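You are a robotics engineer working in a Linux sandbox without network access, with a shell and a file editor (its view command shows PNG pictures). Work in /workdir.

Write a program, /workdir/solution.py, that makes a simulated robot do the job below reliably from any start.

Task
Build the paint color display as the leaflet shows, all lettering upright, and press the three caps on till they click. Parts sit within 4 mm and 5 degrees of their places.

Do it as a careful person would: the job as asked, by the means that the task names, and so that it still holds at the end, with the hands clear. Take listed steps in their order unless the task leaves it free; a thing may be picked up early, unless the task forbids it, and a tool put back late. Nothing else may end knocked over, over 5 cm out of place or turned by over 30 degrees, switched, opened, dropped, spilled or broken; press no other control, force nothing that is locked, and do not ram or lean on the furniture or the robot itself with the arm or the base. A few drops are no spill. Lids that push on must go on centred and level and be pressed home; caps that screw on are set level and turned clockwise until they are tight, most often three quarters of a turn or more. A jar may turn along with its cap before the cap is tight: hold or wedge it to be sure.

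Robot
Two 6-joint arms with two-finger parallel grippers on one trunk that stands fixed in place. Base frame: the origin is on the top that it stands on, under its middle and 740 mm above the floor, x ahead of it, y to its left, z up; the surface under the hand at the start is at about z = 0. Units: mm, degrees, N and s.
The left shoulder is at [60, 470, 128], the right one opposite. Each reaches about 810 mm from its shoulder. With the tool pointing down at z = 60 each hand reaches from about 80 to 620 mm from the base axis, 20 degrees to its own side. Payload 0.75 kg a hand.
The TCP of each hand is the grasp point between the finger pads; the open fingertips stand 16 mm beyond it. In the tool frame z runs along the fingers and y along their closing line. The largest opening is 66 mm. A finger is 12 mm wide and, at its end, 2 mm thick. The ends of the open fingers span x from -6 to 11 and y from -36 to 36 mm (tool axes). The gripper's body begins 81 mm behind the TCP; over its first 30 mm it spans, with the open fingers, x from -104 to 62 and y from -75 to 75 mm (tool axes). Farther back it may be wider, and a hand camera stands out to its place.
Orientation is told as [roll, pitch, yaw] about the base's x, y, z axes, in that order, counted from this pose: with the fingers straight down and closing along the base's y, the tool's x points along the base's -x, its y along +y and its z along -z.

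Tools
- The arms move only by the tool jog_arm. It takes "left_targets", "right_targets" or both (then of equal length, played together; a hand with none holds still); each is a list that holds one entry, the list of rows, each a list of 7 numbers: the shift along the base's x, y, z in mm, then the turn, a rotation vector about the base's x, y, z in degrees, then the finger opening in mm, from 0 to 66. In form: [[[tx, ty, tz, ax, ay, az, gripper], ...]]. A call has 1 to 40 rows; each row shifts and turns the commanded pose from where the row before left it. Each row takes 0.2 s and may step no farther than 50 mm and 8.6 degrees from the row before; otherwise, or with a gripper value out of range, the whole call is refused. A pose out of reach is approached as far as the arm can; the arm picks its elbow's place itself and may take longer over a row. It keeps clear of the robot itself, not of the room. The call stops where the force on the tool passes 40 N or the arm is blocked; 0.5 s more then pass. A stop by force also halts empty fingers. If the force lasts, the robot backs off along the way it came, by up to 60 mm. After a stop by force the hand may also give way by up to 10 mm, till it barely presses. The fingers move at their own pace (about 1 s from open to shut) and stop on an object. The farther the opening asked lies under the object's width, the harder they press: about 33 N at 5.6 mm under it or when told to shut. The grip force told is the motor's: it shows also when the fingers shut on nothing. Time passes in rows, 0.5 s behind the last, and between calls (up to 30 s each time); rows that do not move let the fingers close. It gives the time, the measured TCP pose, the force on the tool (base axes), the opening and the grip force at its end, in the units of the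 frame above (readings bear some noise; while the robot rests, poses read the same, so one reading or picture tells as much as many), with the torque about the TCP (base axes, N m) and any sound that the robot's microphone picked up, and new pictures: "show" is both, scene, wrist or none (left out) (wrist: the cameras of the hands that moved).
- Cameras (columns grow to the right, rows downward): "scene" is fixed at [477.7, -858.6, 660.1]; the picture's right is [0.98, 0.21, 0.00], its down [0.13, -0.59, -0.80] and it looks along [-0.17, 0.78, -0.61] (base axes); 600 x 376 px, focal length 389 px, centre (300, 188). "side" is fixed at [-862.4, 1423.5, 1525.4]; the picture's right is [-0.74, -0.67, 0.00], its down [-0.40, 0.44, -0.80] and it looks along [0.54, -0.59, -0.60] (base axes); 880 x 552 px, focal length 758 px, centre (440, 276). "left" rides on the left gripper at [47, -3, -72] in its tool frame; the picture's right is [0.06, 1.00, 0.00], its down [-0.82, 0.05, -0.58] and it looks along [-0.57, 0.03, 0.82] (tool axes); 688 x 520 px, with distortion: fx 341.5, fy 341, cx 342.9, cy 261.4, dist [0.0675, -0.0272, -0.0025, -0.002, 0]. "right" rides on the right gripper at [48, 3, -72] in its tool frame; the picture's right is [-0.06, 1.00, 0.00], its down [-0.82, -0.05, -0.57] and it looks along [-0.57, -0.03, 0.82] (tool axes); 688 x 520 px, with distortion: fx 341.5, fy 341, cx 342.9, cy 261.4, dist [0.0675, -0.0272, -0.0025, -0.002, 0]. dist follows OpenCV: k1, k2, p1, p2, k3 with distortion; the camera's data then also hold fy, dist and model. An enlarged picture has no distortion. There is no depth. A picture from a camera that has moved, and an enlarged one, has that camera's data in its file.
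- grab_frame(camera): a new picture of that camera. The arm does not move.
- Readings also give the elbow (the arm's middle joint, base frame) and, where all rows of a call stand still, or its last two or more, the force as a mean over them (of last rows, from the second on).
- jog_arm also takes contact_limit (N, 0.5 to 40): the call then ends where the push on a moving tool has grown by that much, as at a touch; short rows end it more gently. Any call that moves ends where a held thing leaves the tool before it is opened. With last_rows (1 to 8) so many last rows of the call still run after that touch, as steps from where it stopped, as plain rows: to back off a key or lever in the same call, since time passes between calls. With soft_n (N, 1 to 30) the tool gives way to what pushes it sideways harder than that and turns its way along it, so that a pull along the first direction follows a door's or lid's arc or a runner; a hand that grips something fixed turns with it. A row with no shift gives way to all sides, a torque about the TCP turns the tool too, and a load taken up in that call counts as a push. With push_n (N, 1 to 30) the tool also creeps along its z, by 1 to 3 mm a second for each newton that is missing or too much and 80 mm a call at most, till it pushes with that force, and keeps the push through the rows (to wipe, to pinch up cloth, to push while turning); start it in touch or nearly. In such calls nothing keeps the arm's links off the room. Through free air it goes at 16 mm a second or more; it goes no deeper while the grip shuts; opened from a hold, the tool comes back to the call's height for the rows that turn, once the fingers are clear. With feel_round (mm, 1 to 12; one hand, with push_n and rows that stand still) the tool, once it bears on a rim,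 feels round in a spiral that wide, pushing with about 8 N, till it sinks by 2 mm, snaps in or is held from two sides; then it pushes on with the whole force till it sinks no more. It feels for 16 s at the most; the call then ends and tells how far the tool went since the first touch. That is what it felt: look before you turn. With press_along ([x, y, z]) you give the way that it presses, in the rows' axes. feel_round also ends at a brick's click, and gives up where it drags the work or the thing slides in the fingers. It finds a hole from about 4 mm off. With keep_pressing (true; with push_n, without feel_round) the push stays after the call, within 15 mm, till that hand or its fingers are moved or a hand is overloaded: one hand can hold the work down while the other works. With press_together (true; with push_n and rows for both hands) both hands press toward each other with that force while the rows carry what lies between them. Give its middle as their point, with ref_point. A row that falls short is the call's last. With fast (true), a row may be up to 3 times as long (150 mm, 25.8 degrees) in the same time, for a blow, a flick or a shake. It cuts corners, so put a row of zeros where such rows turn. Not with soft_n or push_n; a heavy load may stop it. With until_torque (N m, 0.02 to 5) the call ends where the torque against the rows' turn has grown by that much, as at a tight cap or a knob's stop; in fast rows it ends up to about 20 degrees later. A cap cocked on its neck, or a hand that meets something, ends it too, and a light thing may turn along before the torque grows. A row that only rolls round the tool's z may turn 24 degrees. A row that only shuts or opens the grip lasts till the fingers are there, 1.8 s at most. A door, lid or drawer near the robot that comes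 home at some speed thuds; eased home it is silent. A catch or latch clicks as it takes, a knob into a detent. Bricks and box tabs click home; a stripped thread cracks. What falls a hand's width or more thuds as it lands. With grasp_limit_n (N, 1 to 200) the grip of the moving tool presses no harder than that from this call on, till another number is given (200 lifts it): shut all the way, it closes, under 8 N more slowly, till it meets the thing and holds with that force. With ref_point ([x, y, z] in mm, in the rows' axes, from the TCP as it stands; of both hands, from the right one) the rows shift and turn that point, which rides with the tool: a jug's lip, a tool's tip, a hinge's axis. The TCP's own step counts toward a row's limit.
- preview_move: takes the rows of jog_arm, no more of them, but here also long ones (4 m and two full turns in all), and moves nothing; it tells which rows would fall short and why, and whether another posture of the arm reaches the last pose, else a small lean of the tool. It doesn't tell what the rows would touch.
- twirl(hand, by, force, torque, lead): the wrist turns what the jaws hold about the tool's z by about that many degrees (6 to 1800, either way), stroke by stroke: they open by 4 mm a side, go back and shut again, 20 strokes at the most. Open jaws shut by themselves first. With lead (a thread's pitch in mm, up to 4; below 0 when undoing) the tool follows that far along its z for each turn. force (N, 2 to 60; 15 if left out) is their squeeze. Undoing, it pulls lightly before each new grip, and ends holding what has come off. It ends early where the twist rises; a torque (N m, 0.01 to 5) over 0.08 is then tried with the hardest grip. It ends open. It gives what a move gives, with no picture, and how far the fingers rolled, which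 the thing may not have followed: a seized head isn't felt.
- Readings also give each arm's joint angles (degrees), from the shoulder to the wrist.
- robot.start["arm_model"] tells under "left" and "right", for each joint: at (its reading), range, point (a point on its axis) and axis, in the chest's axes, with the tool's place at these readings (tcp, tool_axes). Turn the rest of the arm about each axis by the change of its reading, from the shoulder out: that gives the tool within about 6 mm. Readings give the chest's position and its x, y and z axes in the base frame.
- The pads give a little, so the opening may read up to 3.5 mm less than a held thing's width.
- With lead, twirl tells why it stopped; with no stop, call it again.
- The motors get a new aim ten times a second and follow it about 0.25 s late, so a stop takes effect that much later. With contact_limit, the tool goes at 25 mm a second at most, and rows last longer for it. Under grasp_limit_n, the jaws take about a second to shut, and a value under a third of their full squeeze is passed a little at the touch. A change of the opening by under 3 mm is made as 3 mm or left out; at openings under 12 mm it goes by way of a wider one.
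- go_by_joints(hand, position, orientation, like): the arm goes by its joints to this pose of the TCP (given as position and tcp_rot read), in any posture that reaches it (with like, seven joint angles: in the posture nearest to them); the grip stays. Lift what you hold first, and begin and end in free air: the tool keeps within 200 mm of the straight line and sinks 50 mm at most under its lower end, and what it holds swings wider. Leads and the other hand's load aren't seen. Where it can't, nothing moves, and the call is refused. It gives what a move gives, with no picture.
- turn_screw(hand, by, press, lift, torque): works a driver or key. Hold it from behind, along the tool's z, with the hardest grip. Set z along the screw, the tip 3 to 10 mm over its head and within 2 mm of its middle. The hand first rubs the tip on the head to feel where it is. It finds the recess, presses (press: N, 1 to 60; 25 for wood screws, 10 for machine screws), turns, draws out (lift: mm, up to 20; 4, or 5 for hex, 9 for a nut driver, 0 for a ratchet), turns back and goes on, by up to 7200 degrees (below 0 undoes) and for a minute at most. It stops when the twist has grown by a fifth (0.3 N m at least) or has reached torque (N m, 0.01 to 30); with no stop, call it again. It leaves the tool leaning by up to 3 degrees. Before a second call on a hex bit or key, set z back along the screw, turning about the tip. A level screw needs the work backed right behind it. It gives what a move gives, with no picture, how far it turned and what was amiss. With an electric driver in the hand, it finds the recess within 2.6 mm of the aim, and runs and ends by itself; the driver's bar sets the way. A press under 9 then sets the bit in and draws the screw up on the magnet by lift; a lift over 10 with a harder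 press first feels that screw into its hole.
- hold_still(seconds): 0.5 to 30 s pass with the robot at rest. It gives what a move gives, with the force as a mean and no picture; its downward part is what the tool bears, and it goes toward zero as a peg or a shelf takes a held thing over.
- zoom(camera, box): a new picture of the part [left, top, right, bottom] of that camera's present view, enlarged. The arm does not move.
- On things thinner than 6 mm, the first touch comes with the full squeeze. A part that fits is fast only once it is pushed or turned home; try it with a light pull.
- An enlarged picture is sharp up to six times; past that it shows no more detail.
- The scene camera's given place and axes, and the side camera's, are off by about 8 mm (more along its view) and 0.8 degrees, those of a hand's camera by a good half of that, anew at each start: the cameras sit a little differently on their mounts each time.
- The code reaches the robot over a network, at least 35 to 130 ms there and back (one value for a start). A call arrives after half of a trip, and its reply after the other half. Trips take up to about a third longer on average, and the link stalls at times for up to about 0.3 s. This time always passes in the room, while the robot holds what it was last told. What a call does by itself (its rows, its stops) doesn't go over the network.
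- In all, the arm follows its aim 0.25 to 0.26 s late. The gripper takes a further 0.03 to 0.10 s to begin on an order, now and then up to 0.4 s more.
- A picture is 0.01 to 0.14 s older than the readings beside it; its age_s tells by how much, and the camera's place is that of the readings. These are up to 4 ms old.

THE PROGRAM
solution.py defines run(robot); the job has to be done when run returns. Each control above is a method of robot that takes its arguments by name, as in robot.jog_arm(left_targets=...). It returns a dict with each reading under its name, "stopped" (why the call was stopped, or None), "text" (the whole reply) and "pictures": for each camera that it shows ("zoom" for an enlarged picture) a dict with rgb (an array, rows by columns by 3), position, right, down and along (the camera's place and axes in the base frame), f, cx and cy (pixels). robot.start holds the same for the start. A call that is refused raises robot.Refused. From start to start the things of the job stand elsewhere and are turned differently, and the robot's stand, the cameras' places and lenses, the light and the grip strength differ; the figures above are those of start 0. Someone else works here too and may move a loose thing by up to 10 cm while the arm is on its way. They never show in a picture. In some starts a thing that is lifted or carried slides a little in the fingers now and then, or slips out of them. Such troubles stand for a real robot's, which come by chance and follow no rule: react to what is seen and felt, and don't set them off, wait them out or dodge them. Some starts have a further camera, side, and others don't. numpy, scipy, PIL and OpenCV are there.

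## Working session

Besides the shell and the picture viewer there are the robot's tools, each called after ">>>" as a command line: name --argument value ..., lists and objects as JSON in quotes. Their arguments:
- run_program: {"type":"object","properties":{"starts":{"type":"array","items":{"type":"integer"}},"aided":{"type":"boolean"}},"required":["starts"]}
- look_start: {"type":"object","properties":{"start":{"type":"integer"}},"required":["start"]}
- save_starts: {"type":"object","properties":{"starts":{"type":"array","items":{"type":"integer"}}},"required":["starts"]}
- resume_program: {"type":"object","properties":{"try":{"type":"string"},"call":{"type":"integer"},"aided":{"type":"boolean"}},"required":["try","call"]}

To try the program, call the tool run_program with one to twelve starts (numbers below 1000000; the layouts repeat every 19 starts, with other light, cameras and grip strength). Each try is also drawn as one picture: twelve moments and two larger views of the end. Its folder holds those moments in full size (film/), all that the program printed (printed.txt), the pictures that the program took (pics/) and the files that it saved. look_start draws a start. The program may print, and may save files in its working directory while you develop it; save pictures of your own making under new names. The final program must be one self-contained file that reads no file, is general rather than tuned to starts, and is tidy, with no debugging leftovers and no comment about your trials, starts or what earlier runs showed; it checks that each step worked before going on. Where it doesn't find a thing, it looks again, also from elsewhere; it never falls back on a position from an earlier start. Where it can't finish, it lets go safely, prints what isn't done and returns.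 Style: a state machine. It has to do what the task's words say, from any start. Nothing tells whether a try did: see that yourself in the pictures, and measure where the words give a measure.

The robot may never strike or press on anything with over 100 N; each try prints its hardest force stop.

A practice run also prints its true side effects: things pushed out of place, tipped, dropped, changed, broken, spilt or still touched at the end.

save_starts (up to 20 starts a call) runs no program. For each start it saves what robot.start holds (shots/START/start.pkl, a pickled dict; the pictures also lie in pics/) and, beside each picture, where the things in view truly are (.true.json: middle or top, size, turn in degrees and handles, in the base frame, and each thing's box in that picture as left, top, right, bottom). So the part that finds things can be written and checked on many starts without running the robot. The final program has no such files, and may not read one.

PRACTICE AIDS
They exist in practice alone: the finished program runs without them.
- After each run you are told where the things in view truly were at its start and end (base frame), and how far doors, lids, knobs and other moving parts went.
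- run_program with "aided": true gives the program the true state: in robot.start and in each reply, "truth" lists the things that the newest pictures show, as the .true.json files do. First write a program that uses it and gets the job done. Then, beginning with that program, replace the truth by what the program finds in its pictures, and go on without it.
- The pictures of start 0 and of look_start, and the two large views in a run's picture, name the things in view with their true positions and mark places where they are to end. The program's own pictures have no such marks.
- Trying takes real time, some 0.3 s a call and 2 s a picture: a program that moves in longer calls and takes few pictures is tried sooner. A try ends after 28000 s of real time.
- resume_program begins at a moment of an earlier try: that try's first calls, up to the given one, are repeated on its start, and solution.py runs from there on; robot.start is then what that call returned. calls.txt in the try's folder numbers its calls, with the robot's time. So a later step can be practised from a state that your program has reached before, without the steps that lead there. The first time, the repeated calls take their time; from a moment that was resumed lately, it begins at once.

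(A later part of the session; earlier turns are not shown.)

```bash
cd /workdir; cat src/50_vision.py src/60_motion.py
```

```text
# ---------------------------------------------------------------------------- fitting edges

class View:
    """A picture, freed of distortion."""

    def __init__(self, camera, picture):
        self.camera, self.f = camera, picture["f"]
        self.centre = np.array([picture["cx"], picture["cy"]])
        self.rgb = np.ascontiguousarray(picture["rgb"])
        self.size = np.array(self.rgb.shape[1::-1])
        self.valid = np.ones(self.rgb.shape[:2], np.uint8)
        if picture.get("dist") is not None:
            K = np.array([[self.f, 0, self.centre[0]], [0, self.f, self.centre[1]], [0, 0, 1]])
            lens = K.copy()
            lens[1, 1] = picture.get("fy", self.f)
            dist = np.asarray(picture["dist"], float)
            self.rgb, self.valid = (cv2.undistort(image, lens, dist, None, K) for image in (self.rgb, self.valid))
        self.valid = cv2.erode(self.valid, np.ones((7, 7)), borderValue=0) > 0
        self.tones = cv2.GaussianBlur(np.sqrt(self.rgb.astype(np.float32) + 8), (0, 0), 0.7)

    def pixels(self, points):
        """Where points, given in the camera's frame, lie in the picture."""
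        return points[..., :2] / np.maximum(points[..., 2:], 1.0) * self.f + self.centre

    def rays(self, pixels):
        flat = (np.asarray(pixels, float) - self.centre) / self.f
        return np.concatenate([flat, np.ones(flat.shape[:-1] + (1,))], -1)

    def read(self, image, pixels):
        """The image's values at the nearest pixels."""
        u, v = np.moveaxis(np.clip(pixels + 0.5, 0, self.size - 1).astype(int), -1, 0)
        return image[v, u]

    def steps(self, pixels, normals, reach, count):
        """The strongest steps of colour along each normal: their offsets and strengths."""
        across, along = np.arange(-reach - 2, reach + 3), np.arange(-2, 3) * 1.2
        grid = (pixels[:, None, None] + across[:, None, None] * normals[:, None, None]
                + along[:, None] * (normals[:, None, None, ::-1] * [1, -1]))
        grid = grid.reshape(len(pixels), -1, 2).astype(np.float32)
        profile = cv2.remap(self.tones, grid, None, cv2.INTER_LINEAR, borderMode=cv2.BORDER_REPLICATE)
        profile = profile.reshape(len(pixels), len(across), len(along), 3).mean(2)
        slope = np.linalg.norm(profile[:, 2:] - profile[:, :-2], axis=2)
        before, here, after = slope[:, :-2], slope[:, 1:-1], slope[:, 2:]
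        peaks = np.where((here >= before) & (here > after), here, 0)
        exact = np.clip((before - after) / np.minimum(2 * (before - 2 * here + after), -1e-6), -0.5, 0.5)
        best = np.argsort(-peaks, 1)[:, :count]
        return best - reach + np.take_along_axis(exact, best, 1), np.take_along_axis(peaks, best, 1)


class Fit:
    """Fits a thing's edges to a view.  Poses are those of the thing in the camera's frame."""

    def __init__(self, belief, view, thing):
        self.belief, self.view, self.thing = belief, view, thing
        self.camera = belief.camera[view.camera]
        self.expected = belief.relative(thing, self.camera)[0]
        self.prior = belief.doubt(thing, self.camera)
        self.screens = belief.screens(view.camera, thing).at(inv(belief.where(self.camera))).grown(0.5)
        self.pose, self.information, self.support, self.count = self.expected, None, 0.0, 0

    def _sample(self):
        """Lays points on the visible edges, with their normals in the picture and the Jacobian."""
        view, T, shape = self.view, self.pose, self.thing.shape
        scale = view.f / max(np.linalg.norm(T[:3, 3]), 80.0)
        eye = inv(T)[:3, 3]
        rows = shape.outline(eye, max(5 / scale, 2.0))
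        points = apply(T, rows[:, :3])
        pixels = view.pixels(points)
        keep = (points[:, 2] > 25) & view.read(view.valid, pixels)
        if keep.any():
            keep[keep] = ~(self.screens.hide(np.zeros(3), points[keep], 2.5)
                           | shape.boxes.grown(-0.9).hide(eye, rows[keep, :3]))
        tangents = view.pixels(points + 0.1 * rows[:, 3:6] @ T[:3, :3].T) - pixels
        keep &= np.linalg.norm(tangents, axis=1) > 0.025 * scale
        rows, points, self.pixels = rows[keep], points[keep], pixels[keep]
        self.normals = unit(tangents[keep])[:, ::-1] * [1, -1]
        slope = np.c_[self.normals, -(self.normals * points[:, :2]).sum(1) / points[:, 2]]
        slope = (slope * view.f / points[:, 2:]) @ T[:3, :3]
        self.J = np.c_[slope, np.cross(rows[:, :3], slope)]
        self.edge = rows[:, 9].astype(int)
        self.bias = np.hypot(0.25, rows[:, 10] * view.f / points[:, 2])
        self.count = len(rows)
        return self.count >= 10

    def _search(self, covariance, starts, rng):
        """Moves the pose to where most edge points meet a step, trying from many starts."""
        extent = np.sqrt(((self.J @ covariance) * self.J).sum(1))
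        reach = int(np.clip(3 * np.percentile(extent, 80) + 3, 4, 90))
        offsets, strength = self.view.steps(self.pixels, self.normals, reach, 3 if reach < 12 else 6)
        worth = np.clip((strength - 0.12) / 0.5, 0, 1) ** 0.7 * (0.8 + 0.2 * np.minimum(strength / 3, 1))
        x = rng.multivariate_normal(np.zeros(6), covariance, starts, method="cholesky") * 1.2
        x[0] = 0
        stiffness, pull = np.linalg.inv(self.prior), untwist(inv(self.pose) @ self.expected)
        share = np.bincount(self.edge)[self.edge]
        outer = (self.J[:, :, None] * self.J[:, None]).reshape(-1, 36)
        for width in np.geomspace(max(reach / 6, 1.2), 0.7, 7):
            miss = offsets[None] - (x @ self.J.T)[..., None]
            match = worth / (1 + miss ** 2 / (width ** 2 + 2 * self.bias[:, None] ** 2)) ** 2
            choice = match.argmax(2)[..., None]
            match, miss = (np.take_along_axis(a, choice, 2)[..., 0] for a in (match, miss))
            weight = match / (0.3 * width ** 2 + 0.5 * share * self.bias ** 2)
            information = (weight @ outer).reshape(-1, 6, 6)
            force = (weight * miss) @ self.J + (pull - x) @ stiffness
            x += np.linalg.solve(information + stiffness, force[..., None])[..., 0]
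        score = (match / np.sqrt(share)).sum(1) - 0.25 * (((x - pull) @ stiffness) * (x - pull)).sum(1)
        best = score.argmax()
        self.pose, self.information = self.pose @ twist(x[best]), information[best]
        self.match, self.miss = match[best], miss[best]
        self.support = self.match.mean()

    def run(self, start=None):
        """Searches round the expected pose, or near a given one; returns the edges' support."""
        rng, covariance = np.random.default_rng(0), self.prior
        if start is not None:
            self.pose = start
            covariance = np.linalg.inv(np.linalg.inv(covariance) + np.linalg.inv(spread(3.0, 3.0)))
        for starts, narrowing in ((120, 1.0), (30, 0.1), (10, 0.01), (1, 1e-4)):
            if not self._sample():
                self.support = 0.0
                break
            self._search(covariance * narrowing + spread(1e-3, 1e-3), starts, rng)
        return self.support

    @property
    def surprise(self):
        """How far the fit lies from the expected pose, in standard deviations."""
        x = untwist(inv(self.expected) @ self.pose)
        return np.sqrt(x @ np.linalg.solve(self.prior, x))

    def accept(self):
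        self.belief.correct(self.thing, self.camera, self.pose, self.information)
# ---------------------------------------------------------------------------- moving the arms

class Arms:
    """Moves the arms along paths of joint readings.

    Friction holds each joint short of its aim, so the aim leads by an amount that depends on
    the way the joint turns.  The amounts are trimmed as the arm is seen to move.
    """

    def __init__(self, robot, belief):
        self.robot, self.belief = robot, belief
        self.reading = robot.start
        self.aim = dict(belief.joints)
        self.anchored = dict.fromkeys(HANDS, False)
        self.way = {hand: np.zeros(6, int) for hand in HANDS}
        self.trim = {hand: np.zeros((2, 6)) for hand in HANDS}
        self.grip = dict.fromkeys(HANDS, OPEN)
        self.heard = ""

    def _take(self, reply):
        self.reading = reply
        self.heard += " ".join(str(value) for key, value in reply.items() if "sound" in key)
        for hand in HANDS:
            q = inverse(hand, read_tool(reply, hand))
            if q is not None:
                self.belief.read_joints(hand, q)
            self.belief.opening[hand] = reply[hand + "_gripper_width"]

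    def _lead(self, hand, q, way):
        """How far the aim has to lie beyond each joint for it to turn up (1) or down (0)."""
        reach = UPPER_ARM * np.sin(q[1] + BEND) + FOREARM * np.sin(q[1] + q[2])
        leads = np.array([[-0.13, -0.0056 * (reach - 70), -0.55, -0.13, -0.16, -0.2],
                          [0.15, -0.002 * (reach - 300), -0.03, 0.18, 0.14, 0.2]]) * DEG
        return (leads + self.trim[hand])[way, np.arange(6)]

    def _play(self, hand, aims, **options):
        """Sends aims as rows; raises a Setback if the robot does not go through with them."""
        rows, T = [], forward(hand, self.aim[hand])
        for aim in aims:
            before, T = T, forward(hand, aim)
            step, spin = T[:3, 3] - before[:3, 3], unrot(T[:3, :3] @ before[:3, :3].T) / DEG
            parts = int(max(np.linalg.norm(step) / 49, np.linalg.norm(spin) / 8.5)) + 1
            rows += [[*(step / parts).tolist(), *(spin / parts).tolist(), float(self.grip[hand])]] * parts
        for first in range(0, len(rows), 40):
            self._take(self.robot.jog_arm(**{hand + "_targets": [rows[first:first + 40]]}, **options))
            trouble = self.reading["stopped"] or next((key for key in self.reading if "out of reach" in key), None)
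            if trouble:
                self.aim[hand], self.anchored[hand] = self.belief.joints[hand], False
                raise Setback(f"the {hand} arm stopped: {trouble}")
        self.aim[hand] = aims[-1]

    def anchor(self, hand):
        """Makes the robot's commanded pose known, by giving it outright.  For free air."""
        if self.anchored[hand]:
            return
        aim = self.belief.joints[hand] + self._lead(hand, self.belief.joints[hand], np.ones(6, int)) / 2
        T = forward(hand, aim)
        R = T[:3, :3] @ DOWN
        angles = np.degrees([np.arctan2(R[2, 1], R[2, 2]), -np.arcsin(R[2, 0]), np.arctan2(R[1, 0], R[0, 0])])
        try:
            self._take(self.robot.go_by_joints(hand=hand, position=T[:3, 3].tolist(), orientation=angles.tolist(),
                                               like=list(self.reading[hand + "_joint angles"])))
        except self.robot.Refused:
            return
        self.aim[hand], self.anchored[hand] = aim, True

    def _aims(self, hand, path, here):
        """The aims for a path; a joint that turns round first gets time to take up its slack."""
        aims, way = [], self.way[hand]
        for q in path:
            turned = np.where(abs(q - here) > 1e-4, q > here, way).astype(int)
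            if not aims and (turned != way).any():
                aims += [here + 0.85 * self._lead(hand, here, turned) + 0.15 * self._lead(hand, here, way)] * 2
            way, here = turned, q
            aims.append(q + self._lead(hand, q, way))
        self.way[hand] = way
        return aims + aims[-1:] * 2

    def follow(self, hand, path, free=True):
        """Goes through joint readings, one for each row.  In free air the leads are trimmed."""
        start = self.belief.joints[hand]
        self._play(hand, self._aims(hand, path, start))
        if free and self.anchored[hand]:
            late = path[-1] - path[len(path) * 3 // 4 - 1] if len(path) > 1 else path[-1] - start
            clear = (abs(late) > 0.25 * DEG) & ((late > 0) == self.way[hand])
            short = np.clip(path[-1] - self.belief.joints[hand], -0.5 * DEG, 0.5 * DEG)
            self.trim[hand][self.way[hand], np.arange(6)] += 0.25 * short * clear

    def sweep(self, hand, corners, pace):
        """Goes straight in the joints from corner to corner, by at most `pace` mm a row."""
        path, here = [], self.belief.joints[hand]
        for corner in corners:
            shares = np.linspace(0, 1, 9)
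            poses = [forward(hand, here + s * (corner - here)) for s in shares]
            far, turned = np.max([apart(a, b) for a, b in zip(poses, poses[1:])], 0) * 8
            count = int(1.3 * max(far / pace, turned / (8 * DEG))) + 2
            t = np.arange(1, count + 1) / count
            path += [here + s * (corner - here) for s in t - 0.3 * np.sin(2 * np.pi * t) / (2 * np.pi)] + [corner]
            here = corner
        self.follow(hand, path[:-1])

    def line(self, hand, start, goal, pace):
        """The joint readings along a straight line of the tool."""
        step, spin = goal[:3, 3] - start[:3, 3], unrot(start[:3, :3].T @ goal[:3, :3])
        count = int(max(np.linalg.norm(step) / pace, np.linalg.norm(spin) / (0.4 * pace * DEG))) + 1
        path = [self.belief.joints_for(hand, pose(start[:3, :3] @ rot(spin * s), start[:3, 3] + step * s))
                for s in np.arange(1, count + 1) / count]
        if min(joint_room(q) for q in path) < -4 * DEG:
            raise Setback(f"the {hand} arm cannot reach that far")
        return path

    def slide(self, hand, goal, pace=8.0, free=True):
        self.follow(hand, self.line(hand, self.belief.tool(hand), goal, pace), free)

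    def _nudge(self, hand, change, extra=0.0):
        """Turns some joints a little; the aims of the others go to where friction holds them."""
        here = self.belief.joints[hand]
        self.way[hand] = np.where(change == 0, self.way[hand], change > 0).astype(int)
        middle = (self._lead(hand, here, np.zeros(6, int)) + self._lead(hand, here, np.ones(6, int))) / 2
        aim = here + np.where(change == 0, middle, change + self._lead(hand, here, self.way[hand]) + extra)
        self._play(hand, [(aim + self.aim[hand]) / 2, aim, aim])

    def _swung(self, hand, points, height):
        """The joint readings, with the shoulder turned till the tool's points are at a height."""
        q = self.belief.joints[hand].copy()
        for _ in range(3):
            _, _, tool, axes, pivots = self.belief.true_links(hand, q)
            middle = apply(tool, points).mean(0)
            q[1] += (height - middle[2]) / np.cross(axes[1], middle - pivots[1])[2]
        return q

    def swing(self, hand, points, height):
        """Raises or lowers points of the tool by the shoulder alone, which keeps them in line."""
        self._nudge(hand, self._swung(hand, points, height) - self.belief.joints[hand])

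    def align(self, hand, goal, points, within, tries=8):
        """Corrects the other joints till a swing brings the tool's points onto the goal's.

        The joints move by jerks, so the wrist's, with their short levers, do most of it.
        """
        wanted, extra = apply(goal, points), np.zeros(6)
        for attempt in range(tries + 1):
            _, _, tool, axes, pivots = self.belief.true_links(hand, self._swung(hand, points, wanted[:, 2].mean()))
            at = apply(tool, points)
            miss = np.linalg.norm((wanted - at) * [1, 1, 0.5], axis=1).max()
            tilt = unrot(goal[:3, :3] @ tool[:3, :3].T)
            if (miss < within and np.linalg.norm(tilt) < 1.2 * DEG) or attempt == tries:
                return miss
            J = np.cross(axes[:, None], at - pivots[:, None]).reshape(6, -1).T / np.sqrt(len(points))
            J, error = np.vstack([J, 25 * axes.T]), np.r_[(wanted - at).ravel() / np.sqrt(len(points)), 25 * tilt]
            lever = np.linalg.norm(J, axis=0) * [1, 0, 1, 1, 1, 1]
            best = (np.inf, None)
            for chosen in itertools.product((False, True), repeat=5):
                moving = np.array([chosen[0], True, *chosen[1:]])
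                change = np.zeros(6)
                change[moving] = np.linalg.solve(J[:, moving].T @ J[:, moving] + 100 * np.eye(moving.sum()),
                                                 J[:, moving].T @ error)
                cost = ((J @ change - error) ** 2).sum() + ((0.07 * DEG * lever[moving]) ** 2).sum()
                if any(chosen) and cost < best[0]:
                    best = (cost, change)
            change, before = best[1], self.belief.joints[hand]
            change[1] = self._keep_height(hand, points, change)
            extra *= np.sign(extra) == np.sign(change)
            self._nudge(hand, change, extra)
            extra += np.clip(0.6 * (before + change - self.belief.joints[hand]), -0.1 * DEG, 0.1 * DEG) * (change != 0)

    def _keep_height(self, hand, points, change):
        """The shoulder's turn that undoes what the other joints' change does to the height."""
        _, _, tool, axes, pivots = self.belief.true_links(hand)
        rise = np.cross(axes, apply(tool, points).mean(0) - pivots)[:, 2]
        gained = rise @ change - rise[1] * change[1]
        return -gained / rise[1] if abs(gained) > 1.5 else 0.0

    def set_grip(self, hand, opening):
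        """Opens or shuts the fingers and returns the opening that they come to."""
        self.grip[hand] = opening
        self._play(hand, [self.aim[hand]] * 2)
        return self.belief.opening[hand]
```

```bash
cd /workdir; cat src/70_space.py dev/lib.py; cat /tmp/t1.py
```

```text
# ---------------------------------------------------------------------------- free space

class Space:
    """What one arm must keep clear of, with the thing that it holds."""

    def __init__(self, belief, hand, without=(), other_arm=True, more=()):
        self.belief, self.hand = belief, hand
        held = [thing for thing in belief.things if thing.parent == hand]
        self.load = Boxes.join(thing.shape.boxes.at(thing.local) for thing in held if thing not in without)
        self.solids = Boxes.join([belief.thing_boxes([*held, *without]), MAST, ARM_FEET, ROOM, *more]
                                 + ([belief.arm_boxes(OTHER[hand]).grown(4)] if other_arm else []))

    def clearance(self, q, opening):
        upper, fore, tool = self.belief.true_links(self.hand, q)[:3]
        upper, gripper = UPPER_BOX.at(upper), Boxes.join([gripper_boxes(opening), self.load]).at(tool)
        return min(Boxes.join([upper, FORE_BOX.at(fore), gripper]).gap(self.solids), gripper.gap(upper))

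    def _free(self, a, b, opening, margins):
        """Whether the straight way in the joints is clear; the margin grows away from its ends."""
        length = abs(b - a) @ [550, 550, 450, 220, 250, 120] + 1e-6
        way = 0.0
        while way < length:
            margin = min(16.0, margins[0] + 0.1 * way, margins[1] + 0.1 * (length - way))
            spare = self.clearance(a + (b - a) * way / length, opening) - margin
            if spare < 0:
                return False
            way += max(spare + 0.7 * margin, 6.0)
        return True

    def route(self, goal, opening):
        """Corners of a clear way to the goal's joint readings: A* over sampled poses."""
        belief, hand, rng = self.belief, self.hand, np.random.default_rng(0)
        start = belief.joints[hand]
        nodes = [start, goal]
        for q, back, up in itertools.product((start, goal), (0, 70), (0, 60, 150)):
            nodes.append(belief.joints_for(hand, shift(Z * up) @ belief.tool(hand, q) @ shift(Z * -back)))
        for extra in (12, 60):
            for share in rng.uniform(-0.1, 1.1, extra):
                nodes.append(start + share * (goal - start) + rng.normal([0, -20, 0, 0, 0, 0], 22) * DEG)
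            nodes = nodes[:2] + [q for q in nodes[2:] if joint_room(q) > 0 and self.clearance(q, opening) > 12]
            margins = [min(16.0, self.clearance(q, opening) - 1.5) for q in nodes]
            queue, closed = [(0.0, 0.0, [0])], set()
            while queue:
                _, cost, path = heapq.heappop(queue)
                last = path[-1]
                if last in closed or (last and not self._free(nodes[path[-2]], nodes[last], opening,
                                                              (margins[path[-2]], margins[last]))):
                    continue
                if last == 1:
                    return [nodes[k] for k in path[1:]]
                closed.add(last)
                for k in set(range(len(nodes))) - closed:
                    way = cost + 0.15 + np.linalg.norm(nodes[k] - nodes[last])
                    heapq.heappush(queue, (way + np.linalg.norm(nodes[k] - goal), way, path + [k]))
        raise Setback(f"no clear way for the {hand} arm")
"""loads the src modules as one namespace, plus drawing helpers"""
import glob,pickle,sys,time
for _f in sorted(glob.glob('/workdir/src/[0-9]*.py')): exec(compile(open(_f).read(),_f,'exec'))
from PIL import Image
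np.set_printoptions(precision=2,suppress=True,linewidth=200)
def montage(ims,out='/tmp/m.png',cols=2,rot180=True,maxw=1600):
    h=max(i.shape[0] for i in ims);w=max(i.shape[1] for i in ims);rows=(len(ims)+cols-1)//cols
    W=np.zeros((h*rows,w*cols,3),np.uint8)
    for k,i in enumerate(ims):
        if rot180:i=i[::-1,::-1]
        W[k//cols*h:k//cols*h+i.shape[0],k%cols*w:k%cols*w+i.shape[1]]=i
    if W.shape[1]>maxw: W=cv2.resize(W,None,fx=maxw/W.shape[1],fy=maxw/W.shape[1],interpolation=cv2.INTER_AREA)
    Image.fromarray(W).save(out)
def bright(v,g=1.3): return np.clip(v.rgb*g,0,255).astype(np.uint8)
def draw_fit(im,f,s=1):
    if f.count>=10 and hasattr(f,'match') and len(f.match)==len(f.pixels):
        for u,m in zip(f.pixels,f.match): cv2.circle(im,tuple(np.round((u+.5)*s-.5).astype(int)),1,(0,255,0) if m>.4 else (255,0,0),-1)
def draw_boxes(im,v,B,col=(255,255,0)):
    S=np.array(list(itertools.product((-1,1),repeat=3)))
    for c,R,h in zip(B.centre,B.axes,B.half):
        P=c+(S*h)@R.T
        for i in range(8):
            for b in(1,2,4):
                if not i&b and P[i,2]>5 and P[i|b,2]>5:
                    cv2.line(im,*[tuple(np.clip(np.round(v.pixels(P[k])),-9999,9999).astype(int)) for k in(i,i|b)],col,1)
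KIND={'display plinth':'plinth','grooved post':'post','top rail':'rail','china post cap':'cap','title sign':'sign'}
def kind_of(t): return KIND.get(t['name'],'slat' if 'slat' in t['name'] else None)
def truth_pose(t):
    R=rot(Z*t['yaw']*DEG)
    if t.get('tilt',0)>60: R=R@rot(X*np.pi/2)
    return pose(R,t['centre'])
def start_of(s):
    return pickle.load(open(f'/workdir/shots/{s%19}/start.pkl','rb'))
def plot(series,w=520,h=400,title=''):
    im=np.full((h,w,3),255,np.uint8); A=np.vstack(series); lo,hi=A.min(0),A.max(0); hi=np.maximum(hi,lo+1e-9)
    f=lambda p:(int(30+(p[0]-lo[0])/(hi[0]-lo[0])*(w-45)),int(h-20-(p[1]-lo[1])/(hi[1]-lo[1])*(h-45)))
    for S,c in zip(series,itertools.cycle([(0,0,255),(255,0,0),(0,150,0),(0,0,0),(200,120,0)])):
        for p,q in zip(S,S[1:]): cv2.line(im,f(p),f(q),c,1)
        for p in S: cv2.circle(im,f(p),2,c,-1)
    cv2.putText(im,f'{title} x {lo[0]:.2f}..{hi[0]:.2f} y {lo[1]:.2f}..{hi[1]:.2f}',(5,14),0,.45,(0,0,0)); return im
import sys; sys.path.insert(0,'/workdir/dev')
from lib import *
import json
def world(s):
    st=start_of(s); b=Belief(st); seen=[]
    for f in glob.glob(f'/workdir/shots/{s%19}/pics/*true.json'):
        for t in json.load(open(f))['things']:
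            if kind_of(t) and not any(u['name']==t['name'] and u['centre']==t['centre'] for u in seen): seen.append(t)
    for t in seen:
        th=b.add(t['name'],kind_of(t)); th.truth=truth_pose(t)
        b.put(th,None,th.truth,spread([.4,.4,.15],[.05,.05,.4]) if t['tilt']<3 else spread(1,2))
    return b
def goto(b,r):
    for h in HANDS: b.read_joints(h,inverse(h,read_tool(r,h))); b.opening[h]=r[h+'_gripper_width']
def view_of(b,cam,p):
    if cam in HANDS: b.read_joints(cam,inverse(cam,read_camera(p)@inv(b.mount[cam])))
    return View(cam,p)
def multi(b,v,th,n=40):
    # wide start for an uncalibrated camera
    f0=Fit(b,v,th); rng=np.random.default_rng(1); best=None
    for k in range(n):
        f=Fit(b,v,th); f.run(f.expected@twist(rng.multivariate_normal(np.zeros(6),f.prior)*(k>0)))
        sc=f.support*f.count**.5-.1*f.surprise**2
        if best is None or sc>best[0]: best=(sc,f)
    return best[1]
if __name__=='__main__':
  s=int(sys.argv[1]); b=world(s); L=pickle.load(open(f'/workdir/runs/008_start{s}/survey.pkl','rb')); ims=[]
  for i,(cam,p,r,t) in enumerate(L):
    goto(b,r); v=view_of(b,cam,p); im=bright(v); t0=time.time(); out=[]
    for th in sorted(b.things,key=lambda t:t.kind!='plinth'):
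        if th.kind=='post': continue
        f=multi(b,v,th) if i in(0,8) and th.kind=='plinth' else Fit(b,v,th)
        if not f.count: f.run()
        if f.count>=10:
            out.append(f'{th.name.split()[0]} {f.count} {f.support:.2f} s{f.surprise:.1f}'); draw_fit(im,f)
            if f.support>.5 and f.surprise<5: f.accept()
    print(i,cam,f'{time.time()-t0:.2f}s',' | '.join(out)); ims.append(im)
  for h in HANDS: print(h,b.error[h]/DEG,untwist(inv(b.mount[h])@b.camera[h].local)*[1,1,1,57,57,57])
  montage(ims[:16],cols=4,maxw=2000)
```

```bash
cd /workdir; cat /tmp/truth.txt | head -150; cat /tmp/t6.py; cat /tmp/t7.py | head -40; cat solution.py | head -80
```

```text
start 0 ['left', 'right', 'scene', 'side']
   black sample slat      [459.0, 426.0, 16.0] [88.0, 10.0, 32.0] yaw -176.0 tilt 0 
   blue sample slat       [376.0, 216.0, 22.0] [88.0, 10.0, 32.0] yaw -90.0 tilt 0 
   china post cap         [111.0, 0.0, 12.0] [23.0, 23.0, 23.0] yaw 74.0 tilt 0 
   china post cap         [316.0, -253.0, 12.0] [23.0, 23.0, 23.0] yaw -147.0 tilt 0 
   display plinth         [399.0, -45.0, 17.0] [270.0, 100.0, 34.0] yaw -80.0 tilt 0 
   green sample slat      [163.0, 343.0, 16.0] [88.0, 10.0, 32.0] yaw 54.0 tilt 0 
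   grooved post           [456.0, -427.0, 93.0] [24.0, 22.0, 176.0] yaw -97.0 tilt 0 
   grooved post           [464.0, -361.0, 93.0] [24.0, 22.0, 176.0] yaw -97.0 tilt 0 
   grooved post           [471.0, -296.0, 93.0] [24.0, 22.0, 176.0] yaw -97.0 tilt 0 
   orange sample slat     [182.0, 173.0, 16.0] [88.0, 10.0, 32.0] yaw -126.0 tilt 0 
   pink sample slat       [534.0, 303.0, 16.0] [88.0, 10.0, 32.0] yaw -18.0 tilt 0 
   red sample slat        [84.0, 204.0, 16.0] [88.0, 10.0, 32.0] yaw -2.0 tilt 0 
   title sign             [535.0, -391.0, 16.0] [120.0, 8.0, 32.0] yaw 105.0 tilt 0 
   top rail               [233.0, -18.0, 6.0] [240.0, 28.0, 12.0] yaw 78.0 tilt 0 
   white sample slat      [254.0, 347.0, 16.0] [88.0, 10.0, 32.0] yaw 79.0 tilt 0 
   yellow sample slat     [414.0, 137.0, 16.0] [88.0, 10.0, 32.0] yaw -165.0 tilt 0 
start 1 ['left', 'right', 'scene', 'side']
   black sample slat      [268.0, 426.0, 16.0] [88.0, 10.0, 32.0] yaw 162.0 tilt 0 
   blue sample slat       [172.0, 80.0, 16.0] [88.0, 10.0, 32.0] yaw -48.0 tilt 0 
   china post cap         [173.0, -37.0, 12.0] [23.0, 23.0, 23.0] yaw 165.0 tilt 0 
   china post cap         [478.0, -92.0, 12.0] [23.0, 23.0, 23.0] yaw -43.0 tilt 0 
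   display plinth         [379.0, -47.0, 17.0] [270.0, 100.0, 34.0] yaw -90.0 tilt 0 
   green sample slat      [334.0, 324.0, 22.0] [88.0, 10.0, 32.0] yaw -90.0 tilt 0 
   grooved post           [371.0, -272.0, 93.0] [24.0, 22.0, 176.0] yaw -82.0 tilt 0 
   grooved post           [380.0, -337.0, 93.0] [24.0, 22.0, 176.0] yaw -82.0 tilt 0 
   grooved post           [389.0, -403.0, 93.0] [24.0, 22.0, 176.0] yaw -82.0 tilt 0 
   orange sample slat     [276.0, 114.0, 16.0] [88.0, 10.0, 32.0] yaw -177.0 tilt 0 
   pink sample slat       [117.0, 253.0, 16.0] [88.0, 10.0, 32.0] yaw 83.0 tilt 0 
   red sample slat        [575.0, 229.0, 16.0] [88.0, 10.0, 32.0] yaw 69.0 tilt 0 
   title sign             [182.0, -195.0, 16.0] [120.0, 8.0, 32.0] yaw -35.0 tilt 0 
   top rail               [240.0, -30.0, 6.0] [240.0, 28.0, 12.0] yaw -90.0 tilt 0 
   white sample slat      [503.0, 272.0, 16.0] [88.0, 10.0, 32.0] yaw 115.0 tilt 0 
   yellow sample slat     [541.0, 411.0, 16.0] [88.0, 10.0, 32.0] yaw 136.0 tilt 0 
start 2 ['left', 'right', 'scene', 'side']
   black sample slat      [487.0, 481.0, 16.0] [88.0, 10.0, 32.0] yaw 1.0 tilt 0 
   blue sample slat       [491.0, 168.0, 16.0] [88.0, 10.0, 32.0] yaw 99.0 tilt 0 
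   china post cap         [187.0, -130.0, 12.0] [23.0, 23.0, 23.0] yaw -57.0 tilt 0 
   china post cap         [403.0, -160.0, 12.0] [23.0, 23.0, 23.0] yaw 132.0 tilt 0 
   display plinth         [356.0, 14.0, 17.0] [270.0, 100.0, 34.0] yaw -101.0 tilt 0 
   green sample slat      [334.0, 374.0, 22.0] [88.0, 10.0, 32.0] yaw -90.0 tilt 0 
   grooved post           [426.0, -391.0, 93.0] [24.0, 22.0, 176.0] yaw -98.0 tilt 0 
   grooved post           [435.0, -325.0, 93.0] [24.0, 22.0, 176.0] yaw -98.0 tilt 0 
   grooved post           [444.0, -260.0, 93.0] [24.0, 22.0, 176.0] yaw -98.0 tilt 0 
   orange sample slat     [188.0, 201.0, 16.0] [88.0, 10.0, 32.0] yaw 103.0 tilt 0 
   pink sample slat       [165.0, 31.0, 16.0] [88.0, 10.0, 32.0] yaw -105.0 tilt 0 
   red sample slat        [334.0, 266.0, 22.0] [88.0, 10.0, 32.0] yaw -90.0 tilt 0 
   title sign             [209.0, -229.0, 16.0] [120.0, 8.0, 32.0] yaw 143.0 tilt 0 
   top rail               [242.0, 30.0, 6.0] [240.0, 28.0, 12.0] yaw -90.0 tilt 0 
   white sample slat      [115.0, 284.0, 16.0] [88.0, 10.0, 32.0] yaw 12.0 tilt 0 
   yellow sample slat     [559.0, 295.0, 16.0] [88.0, 10.0, 32.0] yaw 24.0 tilt 0 
start 3 ['left', 'right', 'scene', 'side']
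   black sample slat      [520.0, 400.0, 16.0] [88.0, 10.0, 32.0] yaw 167.0 tilt 0 
   blue sample slat       [139.0, -1.0, 16.0] [88.0, 10.0, 32.0] yaw 140.0 tilt 0 
   china post cap         [257.0, -190.0, 12.0] [23.0, 23.0, 23.0] yaw 131.0 tilt 0 
   china post cap         [287.0, -359.0, 12.0] [23.0, 23.0, 23.0] yaw 10.0 tilt 0 
   display plinth         [364.0, -18.0, 17.0] [270.0, 100.0, 34.0] yaw -89.0 tilt 0 
   green sample slat      [634.0, 269.0, 16.0] [88.0, 10.0, 32.0] yaw 7.0 tilt 0 
   grooved post           [443.0, -218.0, 93.0] [24.0, 22.0, 176.0] yaw -84.0 tilt 0 
   grooved post           [451.0, -284.0, 93.0] [24.0, 22.0, 176.0] yaw -84.0 tilt 0 
   grooved post           [458.0, -349.0, 93.0] [24.0, 22.0, 176.0] yaw -84.0 tilt 0 
   orange sample slat     [123.0, 176.0, 16.0] [88.0, 10.0, 32.0] yaw -37.0 tilt 0 
   pink sample slat       [424.0, 149.0, 16.0] [88.0, 10.0, 32.0] yaw 173.0 tilt 0 
   red sample slat        [234.0, 395.0, 16.0] [88.0, 10.0, 32.0] yaw -106.0 tilt 0 
   title sign             [525.0, -322.0, 16.0] [120.0, 8.0, 32.0] yaw 101.0 tilt 0 
   top rail               [243.0, 65.0, 6.0] [240.0, 28.0, 12.0] yaw 93.0 tilt 0 
   white sample slat      [172.0, 247.0, 16.0] [88.0, 10.0, 32.0] yaw 10.0 tilt 0 
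   yellow sample slat     [458.0, 211.0, 16.0] [88.0, 10.0, 32.0] yaw -130.0 tilt 0 
start 4 ['left', 'right', 'scene', 'side']
   black sample slat      [467.0, 95.0, 16.0] [88.0, 10.0, 32.0] yaw -50.0 tilt 0 
   blue sample slat       [195.0, 260.0, 16.0] [88.0, 10.0, 32.0] yaw -95.0 tilt 0 
   china post cap         [207.0, -63.0, 12.0] [23.0, 23.0, 23.0] yaw 117.0 tilt 0 
   china post cap         [543.0, -406.0, 12.0] [23.0, 23.0, 23.0] yaw -114.0 tilt 0 
   display plinth         [355.0, -30.0, 17.0] [270.0, 100.0, 34.0] yaw -90.0 tilt 0 
   green sample slat      [80.0, 294.0, 16.0] [88.0, 10.0, 32.0] yaw -125.0 tilt 0 
   grooved post           [302.0, -229.0, 93.0] [24.0, 22.0, 176.0] yaw -70.0 tilt 0 
   grooved post           [325.0, -291.0, 93.0] [24.0, 22.0, 176.0] yaw -70.0 tilt 0 
   grooved post           [347.0, -353.0, 93.0] [24.0, 22.0, 176.0] yaw -70.0 tilt 0 
   orange sample slat     [325.0, 443.0, 16.0] [88.0, 10.0, 32.0] yaw -177.0 tilt 0 
   pink sample slat       [176.0, 149.0, 16.0] [88.0, 10.0, 32.0] yaw -90.0 tilt 0 
   red sample slat        [533.0, 313.0, 16.0] [88.0, 10.0, 32.0] yaw -14.0 tilt 0 
   title sign             [344.0, -451.0, 16.0] [120.0, 8.0, 32.0] yaw 81.0 tilt 0 
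   top rail               [466.0, -84.0, 6.0] [240.0, 28.0, 12.0] yaw 91.0 tilt 0 
   white sample slat      [233.0, 65.0, 16.0] [88.0, 10.0, 32.0] yaw 11.0 tilt 0 
   yellow sample slat     [483.0, 199.0, 16.0] [88.0, 10.0, 32.0] yaw -66.0 tilt 0 
start 5 ['left', 'right', 'scene', 'side']
   black sample slat      [456.0, 21.0, 16.0] [88.0, 10.0, 32.0] yaw 164.0 tilt 0 
   blue sample slat       [141.0, 45.0, 16.0] [88.0, 10.0, 32.0] yaw 140.0 tilt 0 
   china post cap         [249.0, -325.0, 12.0] [23.0, 23.0, 23.0] yaw 94.0 tilt 0 
   china post cap         [443.0, -564.0, 12.0] [23.0, 23.0, 23.0] yaw -169.0 tilt 0 
   display plinth         [398.0, -163.0, 17.0] [270.0, 100.0, 34.0] yaw -88.0 tilt 0 
   green sample slat      [235.0, 52.0, 16.0] [88.0, 10.0, 32.0] yaw -103.0 tilt 0 
   grooved post           [471.0, -488.0, 93.0] [24.0, 22.0, 176.0] yaw -96.0 tilt 0 
   grooved post           [478.0, -423.0, 93.0] [24.0, 22.0, 176.0] yaw -96.0 tilt 0 
   grooved post           [485.0, -357.0, 93.0] [24.0, 22.0, 176.0] yaw -96.0 tilt 0 
   orange sample slat     [486.0, 145.0, 16.0] [88.0, 10.0, 32.0] yaw -131.0 tilt 0 
   pink sample slat       [141.0, 130.0, 16.0] [88.0, 10.0, 32.0] yaw 134.0 tilt 0 
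   red sample slat        [326.0, 336.0, 16.0] [88.0, 10.0, 32.0] yaw -106.0 tilt 0 
   title sign             [174.0, -246.0, 12.0] [120.0, 8.0, 32.0] yaw 102.0 tilt 97 
   top rail               [175.0, -189.0, 6.0] [240.0, 28.0, 12.0] yaw 139.0 tilt 0 
   white sample slat      [292.0, 224.0, 22.0] [88.0, 10.0, 32.0] yaw -90.0 tilt 0 
   yellow sample slat     [205.0, -64.0, 16.0] [88.0, 10.0, 32.0] yaw -16.0 tilt 0 
start 6 ['left', 'right', 'scene', 'side']
   black sample slat      [488.0, 431.0, 16.0] [88.0, 10.0, 32.0] yaw -141.0 tilt 0 
   blue sample slat       [109.0, 173.0, 16.0] [88.0, 10.0, 32.0] yaw -47.0 tilt 0 
   china post cap         [112.0, -189.0, 12.0] [23.0, 23.0, 23.0] yaw 97.0 tilt 0 
   china post cap         [636.0, -331.0, 12.0] [23.0, 23.0, 23.0] yaw 18.0 tilt 0 
   display plinth         [390.0, -74.0, 17.0] [270.0, 100.0, 34.0] yaw -91.0 tilt 0 
   green sample slat      [387.0, 112.0, 16.0] [88.0, 10.0, 32.0] yaw -24.0 tilt 0 
   grooved post           [453.0, -408.0, 93.0] [24.0, 22.0, 176.0] yaw -91.0 tilt 0 
   grooved post           [454.0, -342.0, 93.0] [24.0, 22.0, 176.0] yaw -91.0 tilt 0 
   grooved post           [456.0, -276.0, 93.0] [24.0, 22.0, 176.0] yaw -91.0 tilt 0 
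   orange sample slat     [365.0, 428.0, 16.0] [88.0, 10.0, 32.0] yaw 100.0 tilt 0 
   pink sample slat       [204.0, 350.0, 16.0] [88.0, 10.0, 32.0] yaw 80.0 tilt 0 
   red sample slat        [480.0, 199.0, 16.0] [88.0, 10.0, 32.0] yaw 70.0 tilt 0 
   title sign             [225.0, -69.0, 28.0] [120.0, 8.0, 32.0] yaw 15.0 tilt 0 
   top rail               [198.0, -36.0, 6.0] [240.0, 28.0, 12.0] yaw -66.0 tilt 0 
   white sample slat      [214.0, 131.0, 16.0] [88.0, 10.0, 32.0] yaw -14.0 tilt 0 
   yellow sample slat     [492.0, 314.0, 16.0] [88.0, 10.0, 32.0] yaw -75.0 tilt 0 
start 7 ['left', 'right', 'scene', 'side']
   black sample slat      [400.0, -52.0, 16.0] [88.0, 10.0, 32.0] yaw -92.0 tilt 0 
   blue sample slat       [219.0, 392.0, 16.0] [88.0, 10.0, 32.0] yaw 134.0 tilt 0 
   china post cap         [90.0, -78.0, 12.0] [23.0, 23.0, 23.0] yaw 140.0 tilt 0 
   china post cap         [387.0, -166.0, 12.0] [23.0, 23.0, 23.0] yaw 149.0 tilt 0 
   display plinth         [298.0, -50.0, 17.0] [270.0, 100.0, 34.0] yaw -91.0 tilt 0 
   green sample slat      [416.0, 235.0, 16.0] [88.0, 10.0, 32.0] yaw 89.0 tilt 0 
   grooved post           [413.0, -476.0, 93.0] [24.0, 22.0, 176.0] yaw -97.0 tilt 0 
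   grooved post           [421.0, -410.0, 93.0] [24.0, 22.0, 176.0] yaw -97.0 tilt 0 
   grooved post           [429.0, -345.0, 93.0] [24.0, 22.0, 176.0] yaw -97.0 tilt 0 
   orange sample slat     [490.0, 186.0, 16.0] [88.0, 10.0, 32.0] yaw 173.0 tilt 0 
   pink sample slat       [39.0, 302.0, 16.0] [88.0, 10.0, 32.0] yaw -22.0 tilt 0 
   red sample slat        [117.0, -133.0, 16.0] [88.0, 10.0, 32.0] yaw -10.0 tilt 0 
   title sign             [126.0, -273.0, 16.0] [120.0, 8.0, 32.0] yaw -49.0 tilt 0 
   top rail               [206.0, -53.0, 6.0] [240.0, 28.0, 12.0] yaw -86.0 tilt 0 
   white sample slat      [453.0, 348.0, 16.0] [88.0, 10.0, 32.0] yaw 123.0 tilt 0 
   yellow sample slat     [420.0, 123.0, 16.0] [88.0, 10.0, 32.0] yaw -92.0 tilt 0 
start 8 ['left', 'right', 'scene', 'side']
   black sample slat      [418.0, 424.0, 22.0] [88.0, 10.0, 32.0] yaw -90.0 tilt 0 
   blue sample slat       [208.0, 458.0, 16.0] [88.0, 10.0, 32.0] yaw -85.0 tilt 0 
   china post cap         [305.0, -385.0, 12.0] [23.0, 23.0, 23.0] yaw -56.0 tilt 0 
   china post cap         [310.0, -23.0, 12.0] [23.0, 23.0, 23.0] yaw -171.0 tilt 0 
   display plinth         [432.0, 62.0, 17.0] [270.0, 100.0, 34.0] yaw -81.0 tilt 0 
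   green sample slat      [497.0, 418.0, 16.0] [88.0, 10.0, 32.0] yaw -92.0 tilt 0 
   grooved post           [414.0, -193.0, 93.0] [24.0, 22.0, 176.0] yaw -82.0 tilt 0 
   grooved post           [422.0, -259.0, 93.0] [24.0, 22.0, 176.0] yaw -82.0 tilt 0 
   grooved post           [431.0, -324.0, 93.0] [24.0, 22.0, 176.0] yaw -82.0 tilt 0 
   orange sample slat     [350.0, 519.0, 16.0] [88.0, 10.0, 32.0] yaw 9.0 tilt 0 
   pink sample slat       [292.0, 316.0, 22.0] [88.0, 10.0, 32.0] yaw -90.0 tilt 0 
   red sample slat        [241.0, 16.0, 16.0] [88.0, 10.0, 32.0] yaw 143.0 tilt 0 
   title sign             [458.0, -109.0, 16.0] [120.0, 8.0, 32.0] yaw -7.0 tilt 0 
import sys; sys.path.insert(0,'/tmp')
from t1 import *
def calibrate(b,items,verbose=False):
  seen=set(); views=[]
  for cam,p,r in items:
    goto(b,r); v=view_of(b,cam,p)
    if cam in HANDS and v.f<400 and b.opening[cam]>65.5:
        f=Fit(b,v,b.fingers[cam]); f.run()
        if verbose: print('fingers',cam,f.count,round(f.support,2),round(f.surprise,1))
        if f.support>.6: f.accept()
    for th in sorted(b.things,key=lambda t:t.kind!='plinth'):
        if th.kind=='post' or not th.known: continue
        f=multi(b,v,th,150) if cam not in seen and th.kind=='plinth' else Fit(b,v,th)
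        if not f.count: f.run()
        if f.count>=10 and f.support>.48 and f.surprise<5: f.accept(); seen.add(cam)
    v.C=b.where(b.camera[cam]); views.append(v)
  return views
def rectify(v,z,x0,x1,y0,y1,s=3,T=np.eye(4)):
    xs,ys=np.meshgrid(np.arange(x0,x1,1/s),np.arange(y1,y0,-1/s))
    u=v.pixels(apply(inv(v.C)@T,np.stack([xs,ys,xs*0+z],-1))).astype(np.float32)
    im=cv2.remap(bright(v),u,None,cv2.INTER_CUBIC)
    for g in range(int(np.ceil(x0/50))*50,int(x1),50): cv2.line(im,(int((g-x0)*s),0),(int((g-x0)*s),12),(255,0,0)); cv2.putText(im,str(g),(int((g-x0)*s),24),0,.4,(255,0,0))
    for g in range(int(np.ceil(y0/50))*50,int(y1),50): cv2.line(im,(0,int((y1-g)*s)),(12,int((y1-g)*s)),(255,0,0)); cv2.putText(im,str(g),(14,int((y1-g)*s)),0,.4,(255,0,0))
    return im
if __name__=='__main__':
  for s in (1,5,6,8,12,13,15,16,104,218):
    b=world(s); L=pickle.load(open(f'/workdir/runs/008_start{s}/survey.pkl','rb')); it=[e[:3] for e in L]
    calibrate(b,it,s==1); views=calibrate(b,it)
    print(s,[b.error[h][0]/DEG for h in HANDS])
    pickle.dump([v.C for v in views],open(f'/tmp/cams{s}.pkl','wb'))
    if s==6:
        T=[t for t in b.things if t.kind=='post' and abs(t.truth[1,3]+342)<2][0].truth.copy(); T[2,3]=0
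        montage([rectify(views[i],25,-130,130,-110,60,3,T) for i in(6,3)]+[rectify(views[i],14,200,460,130,390,3) for i in(10,15)],rot180=False)
import sys; sys.path.insert(0,'/tmp')
from t6 import *
from pfit import pfit
def views_of(s,b,without=()):
    L=pickle.load(open(f'/workdir/runs/008_start{s}/survey.pkl','rb')); Cs=pickle.load(open(f'/tmp/cams{s}.pkl','rb')); out=[]
    for (cam,p,r,t),C in zip(L[:16],Cs):
        v=View(cam,p); v.C=C; v.screens=Boxes.join([finger_boxes(66).grown(4).at(C@inv(b.mount[cam])),b.thing_boxes(without)]); out.append(v)
    return out
def holder(l,y0,y1,h,sy,sl,sw):
    return Shape((1,1,1)).block(-l/2,l/2,y0,y1,0,h).slot(0,sy,h-.5,sl,sw)
def tray(l,w,h,px,py,sl,sw):
    sh=Shape((1,1,1)).block(-l/2,l/2,-w/2,w/2,0,h)
    for i in(-.5,.5):
        for j in(-1.5,-.5,.5,1.5): sh.slot(i*px,j*py,h-.5,sl,sw)
    return sh
def post(wx,wy,g,z0,z1):
    return Shape((1,1,1)).block(-wx,wx,-wy,-g,z0,z1).block(-wx,wx,g,wy,z0,z1).solid(-5,5,-6,6,z0,z1).solid(-4,4,-4,4,z1,181)
if __name__=='__main__':
  G=[];GP=[]
  for s in (6,1,5,13):
    b=world(s); posts=sorted([t for t in b.things if t.kind=='post'],key=lambda t:t.truth[1,3]); T=posts[1].truth.copy(); T[2,3]=0
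    G.append((T,np.array([.5,.5,.1,.001,.001,.01]),views_of(s,b)[:8]))
    for p in posts:
        T=p.truth.copy(); T[2,3]=0; GP.append((T,np.array([.5,.5,.05,.002,.002,.01]),views_of(s,b,[p])[:8]))
  pfit(holder,[192,-74,27,29,-52,123,10],np.ones(7)*5,G)
  b=world(6); pfit(tray,[220,164,14,108,42,90,11],np.ones(7)*5,[(pose(rot(Z*np.pi/2),[355,270,0]),np.array([5,5,.1,.001,.001,.03]),views_of(6,b)[8:])])
  pfit(post,[12,11,5.5,29,158],np.ones(5)*3,GP,show=6)
import sys; sys.path.insert(0,'/workdir/dev')
from lib import *
def run(robot):
    b=Belief(robot.start); a=Arms(robot,b); rng=np.random.default_rng(0); log=[]
    for h in HANDS: a.anchor(h)
    h='left'; a.sweep(h,[b.joints_for(h,pose(DOWN,[250,430,300]))],35)
    h='right'
    for k in range(60):
        P=pose(rot(Z*rng.uniform(70,110)*DEG*rng.choice([-1,1])),[rng.uniform(250,400),rng.uniform(-200,20),rng.uniform(235,265)])
        G=turn(Y*rng.uniform(-35,35)*DEG)@pose(DOWN); T=P@G
        q=b.joints_for(h,shift(Z*8)@T)
        if joint_room(q)<0: continue
        a.sweep(h,Space(b,h).route(q,OPEN),35); keep=lambda t:log.append((t,a.aim[h],{k:v for k,v in a.reading.items() if k not in('truth','pictures')}))
        keep('sweep'); a._nudge(h,np.zeros(6)); keep('relax')
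        if k>30 and k%4==0: a.anchored[h]=False; a.anchor(h); keep('anchor'); a._nudge(h,np.zeros(6)); keep('relax')
    pickle.dump(log,open('log.pkl','wb')); print(' '*3000)
```

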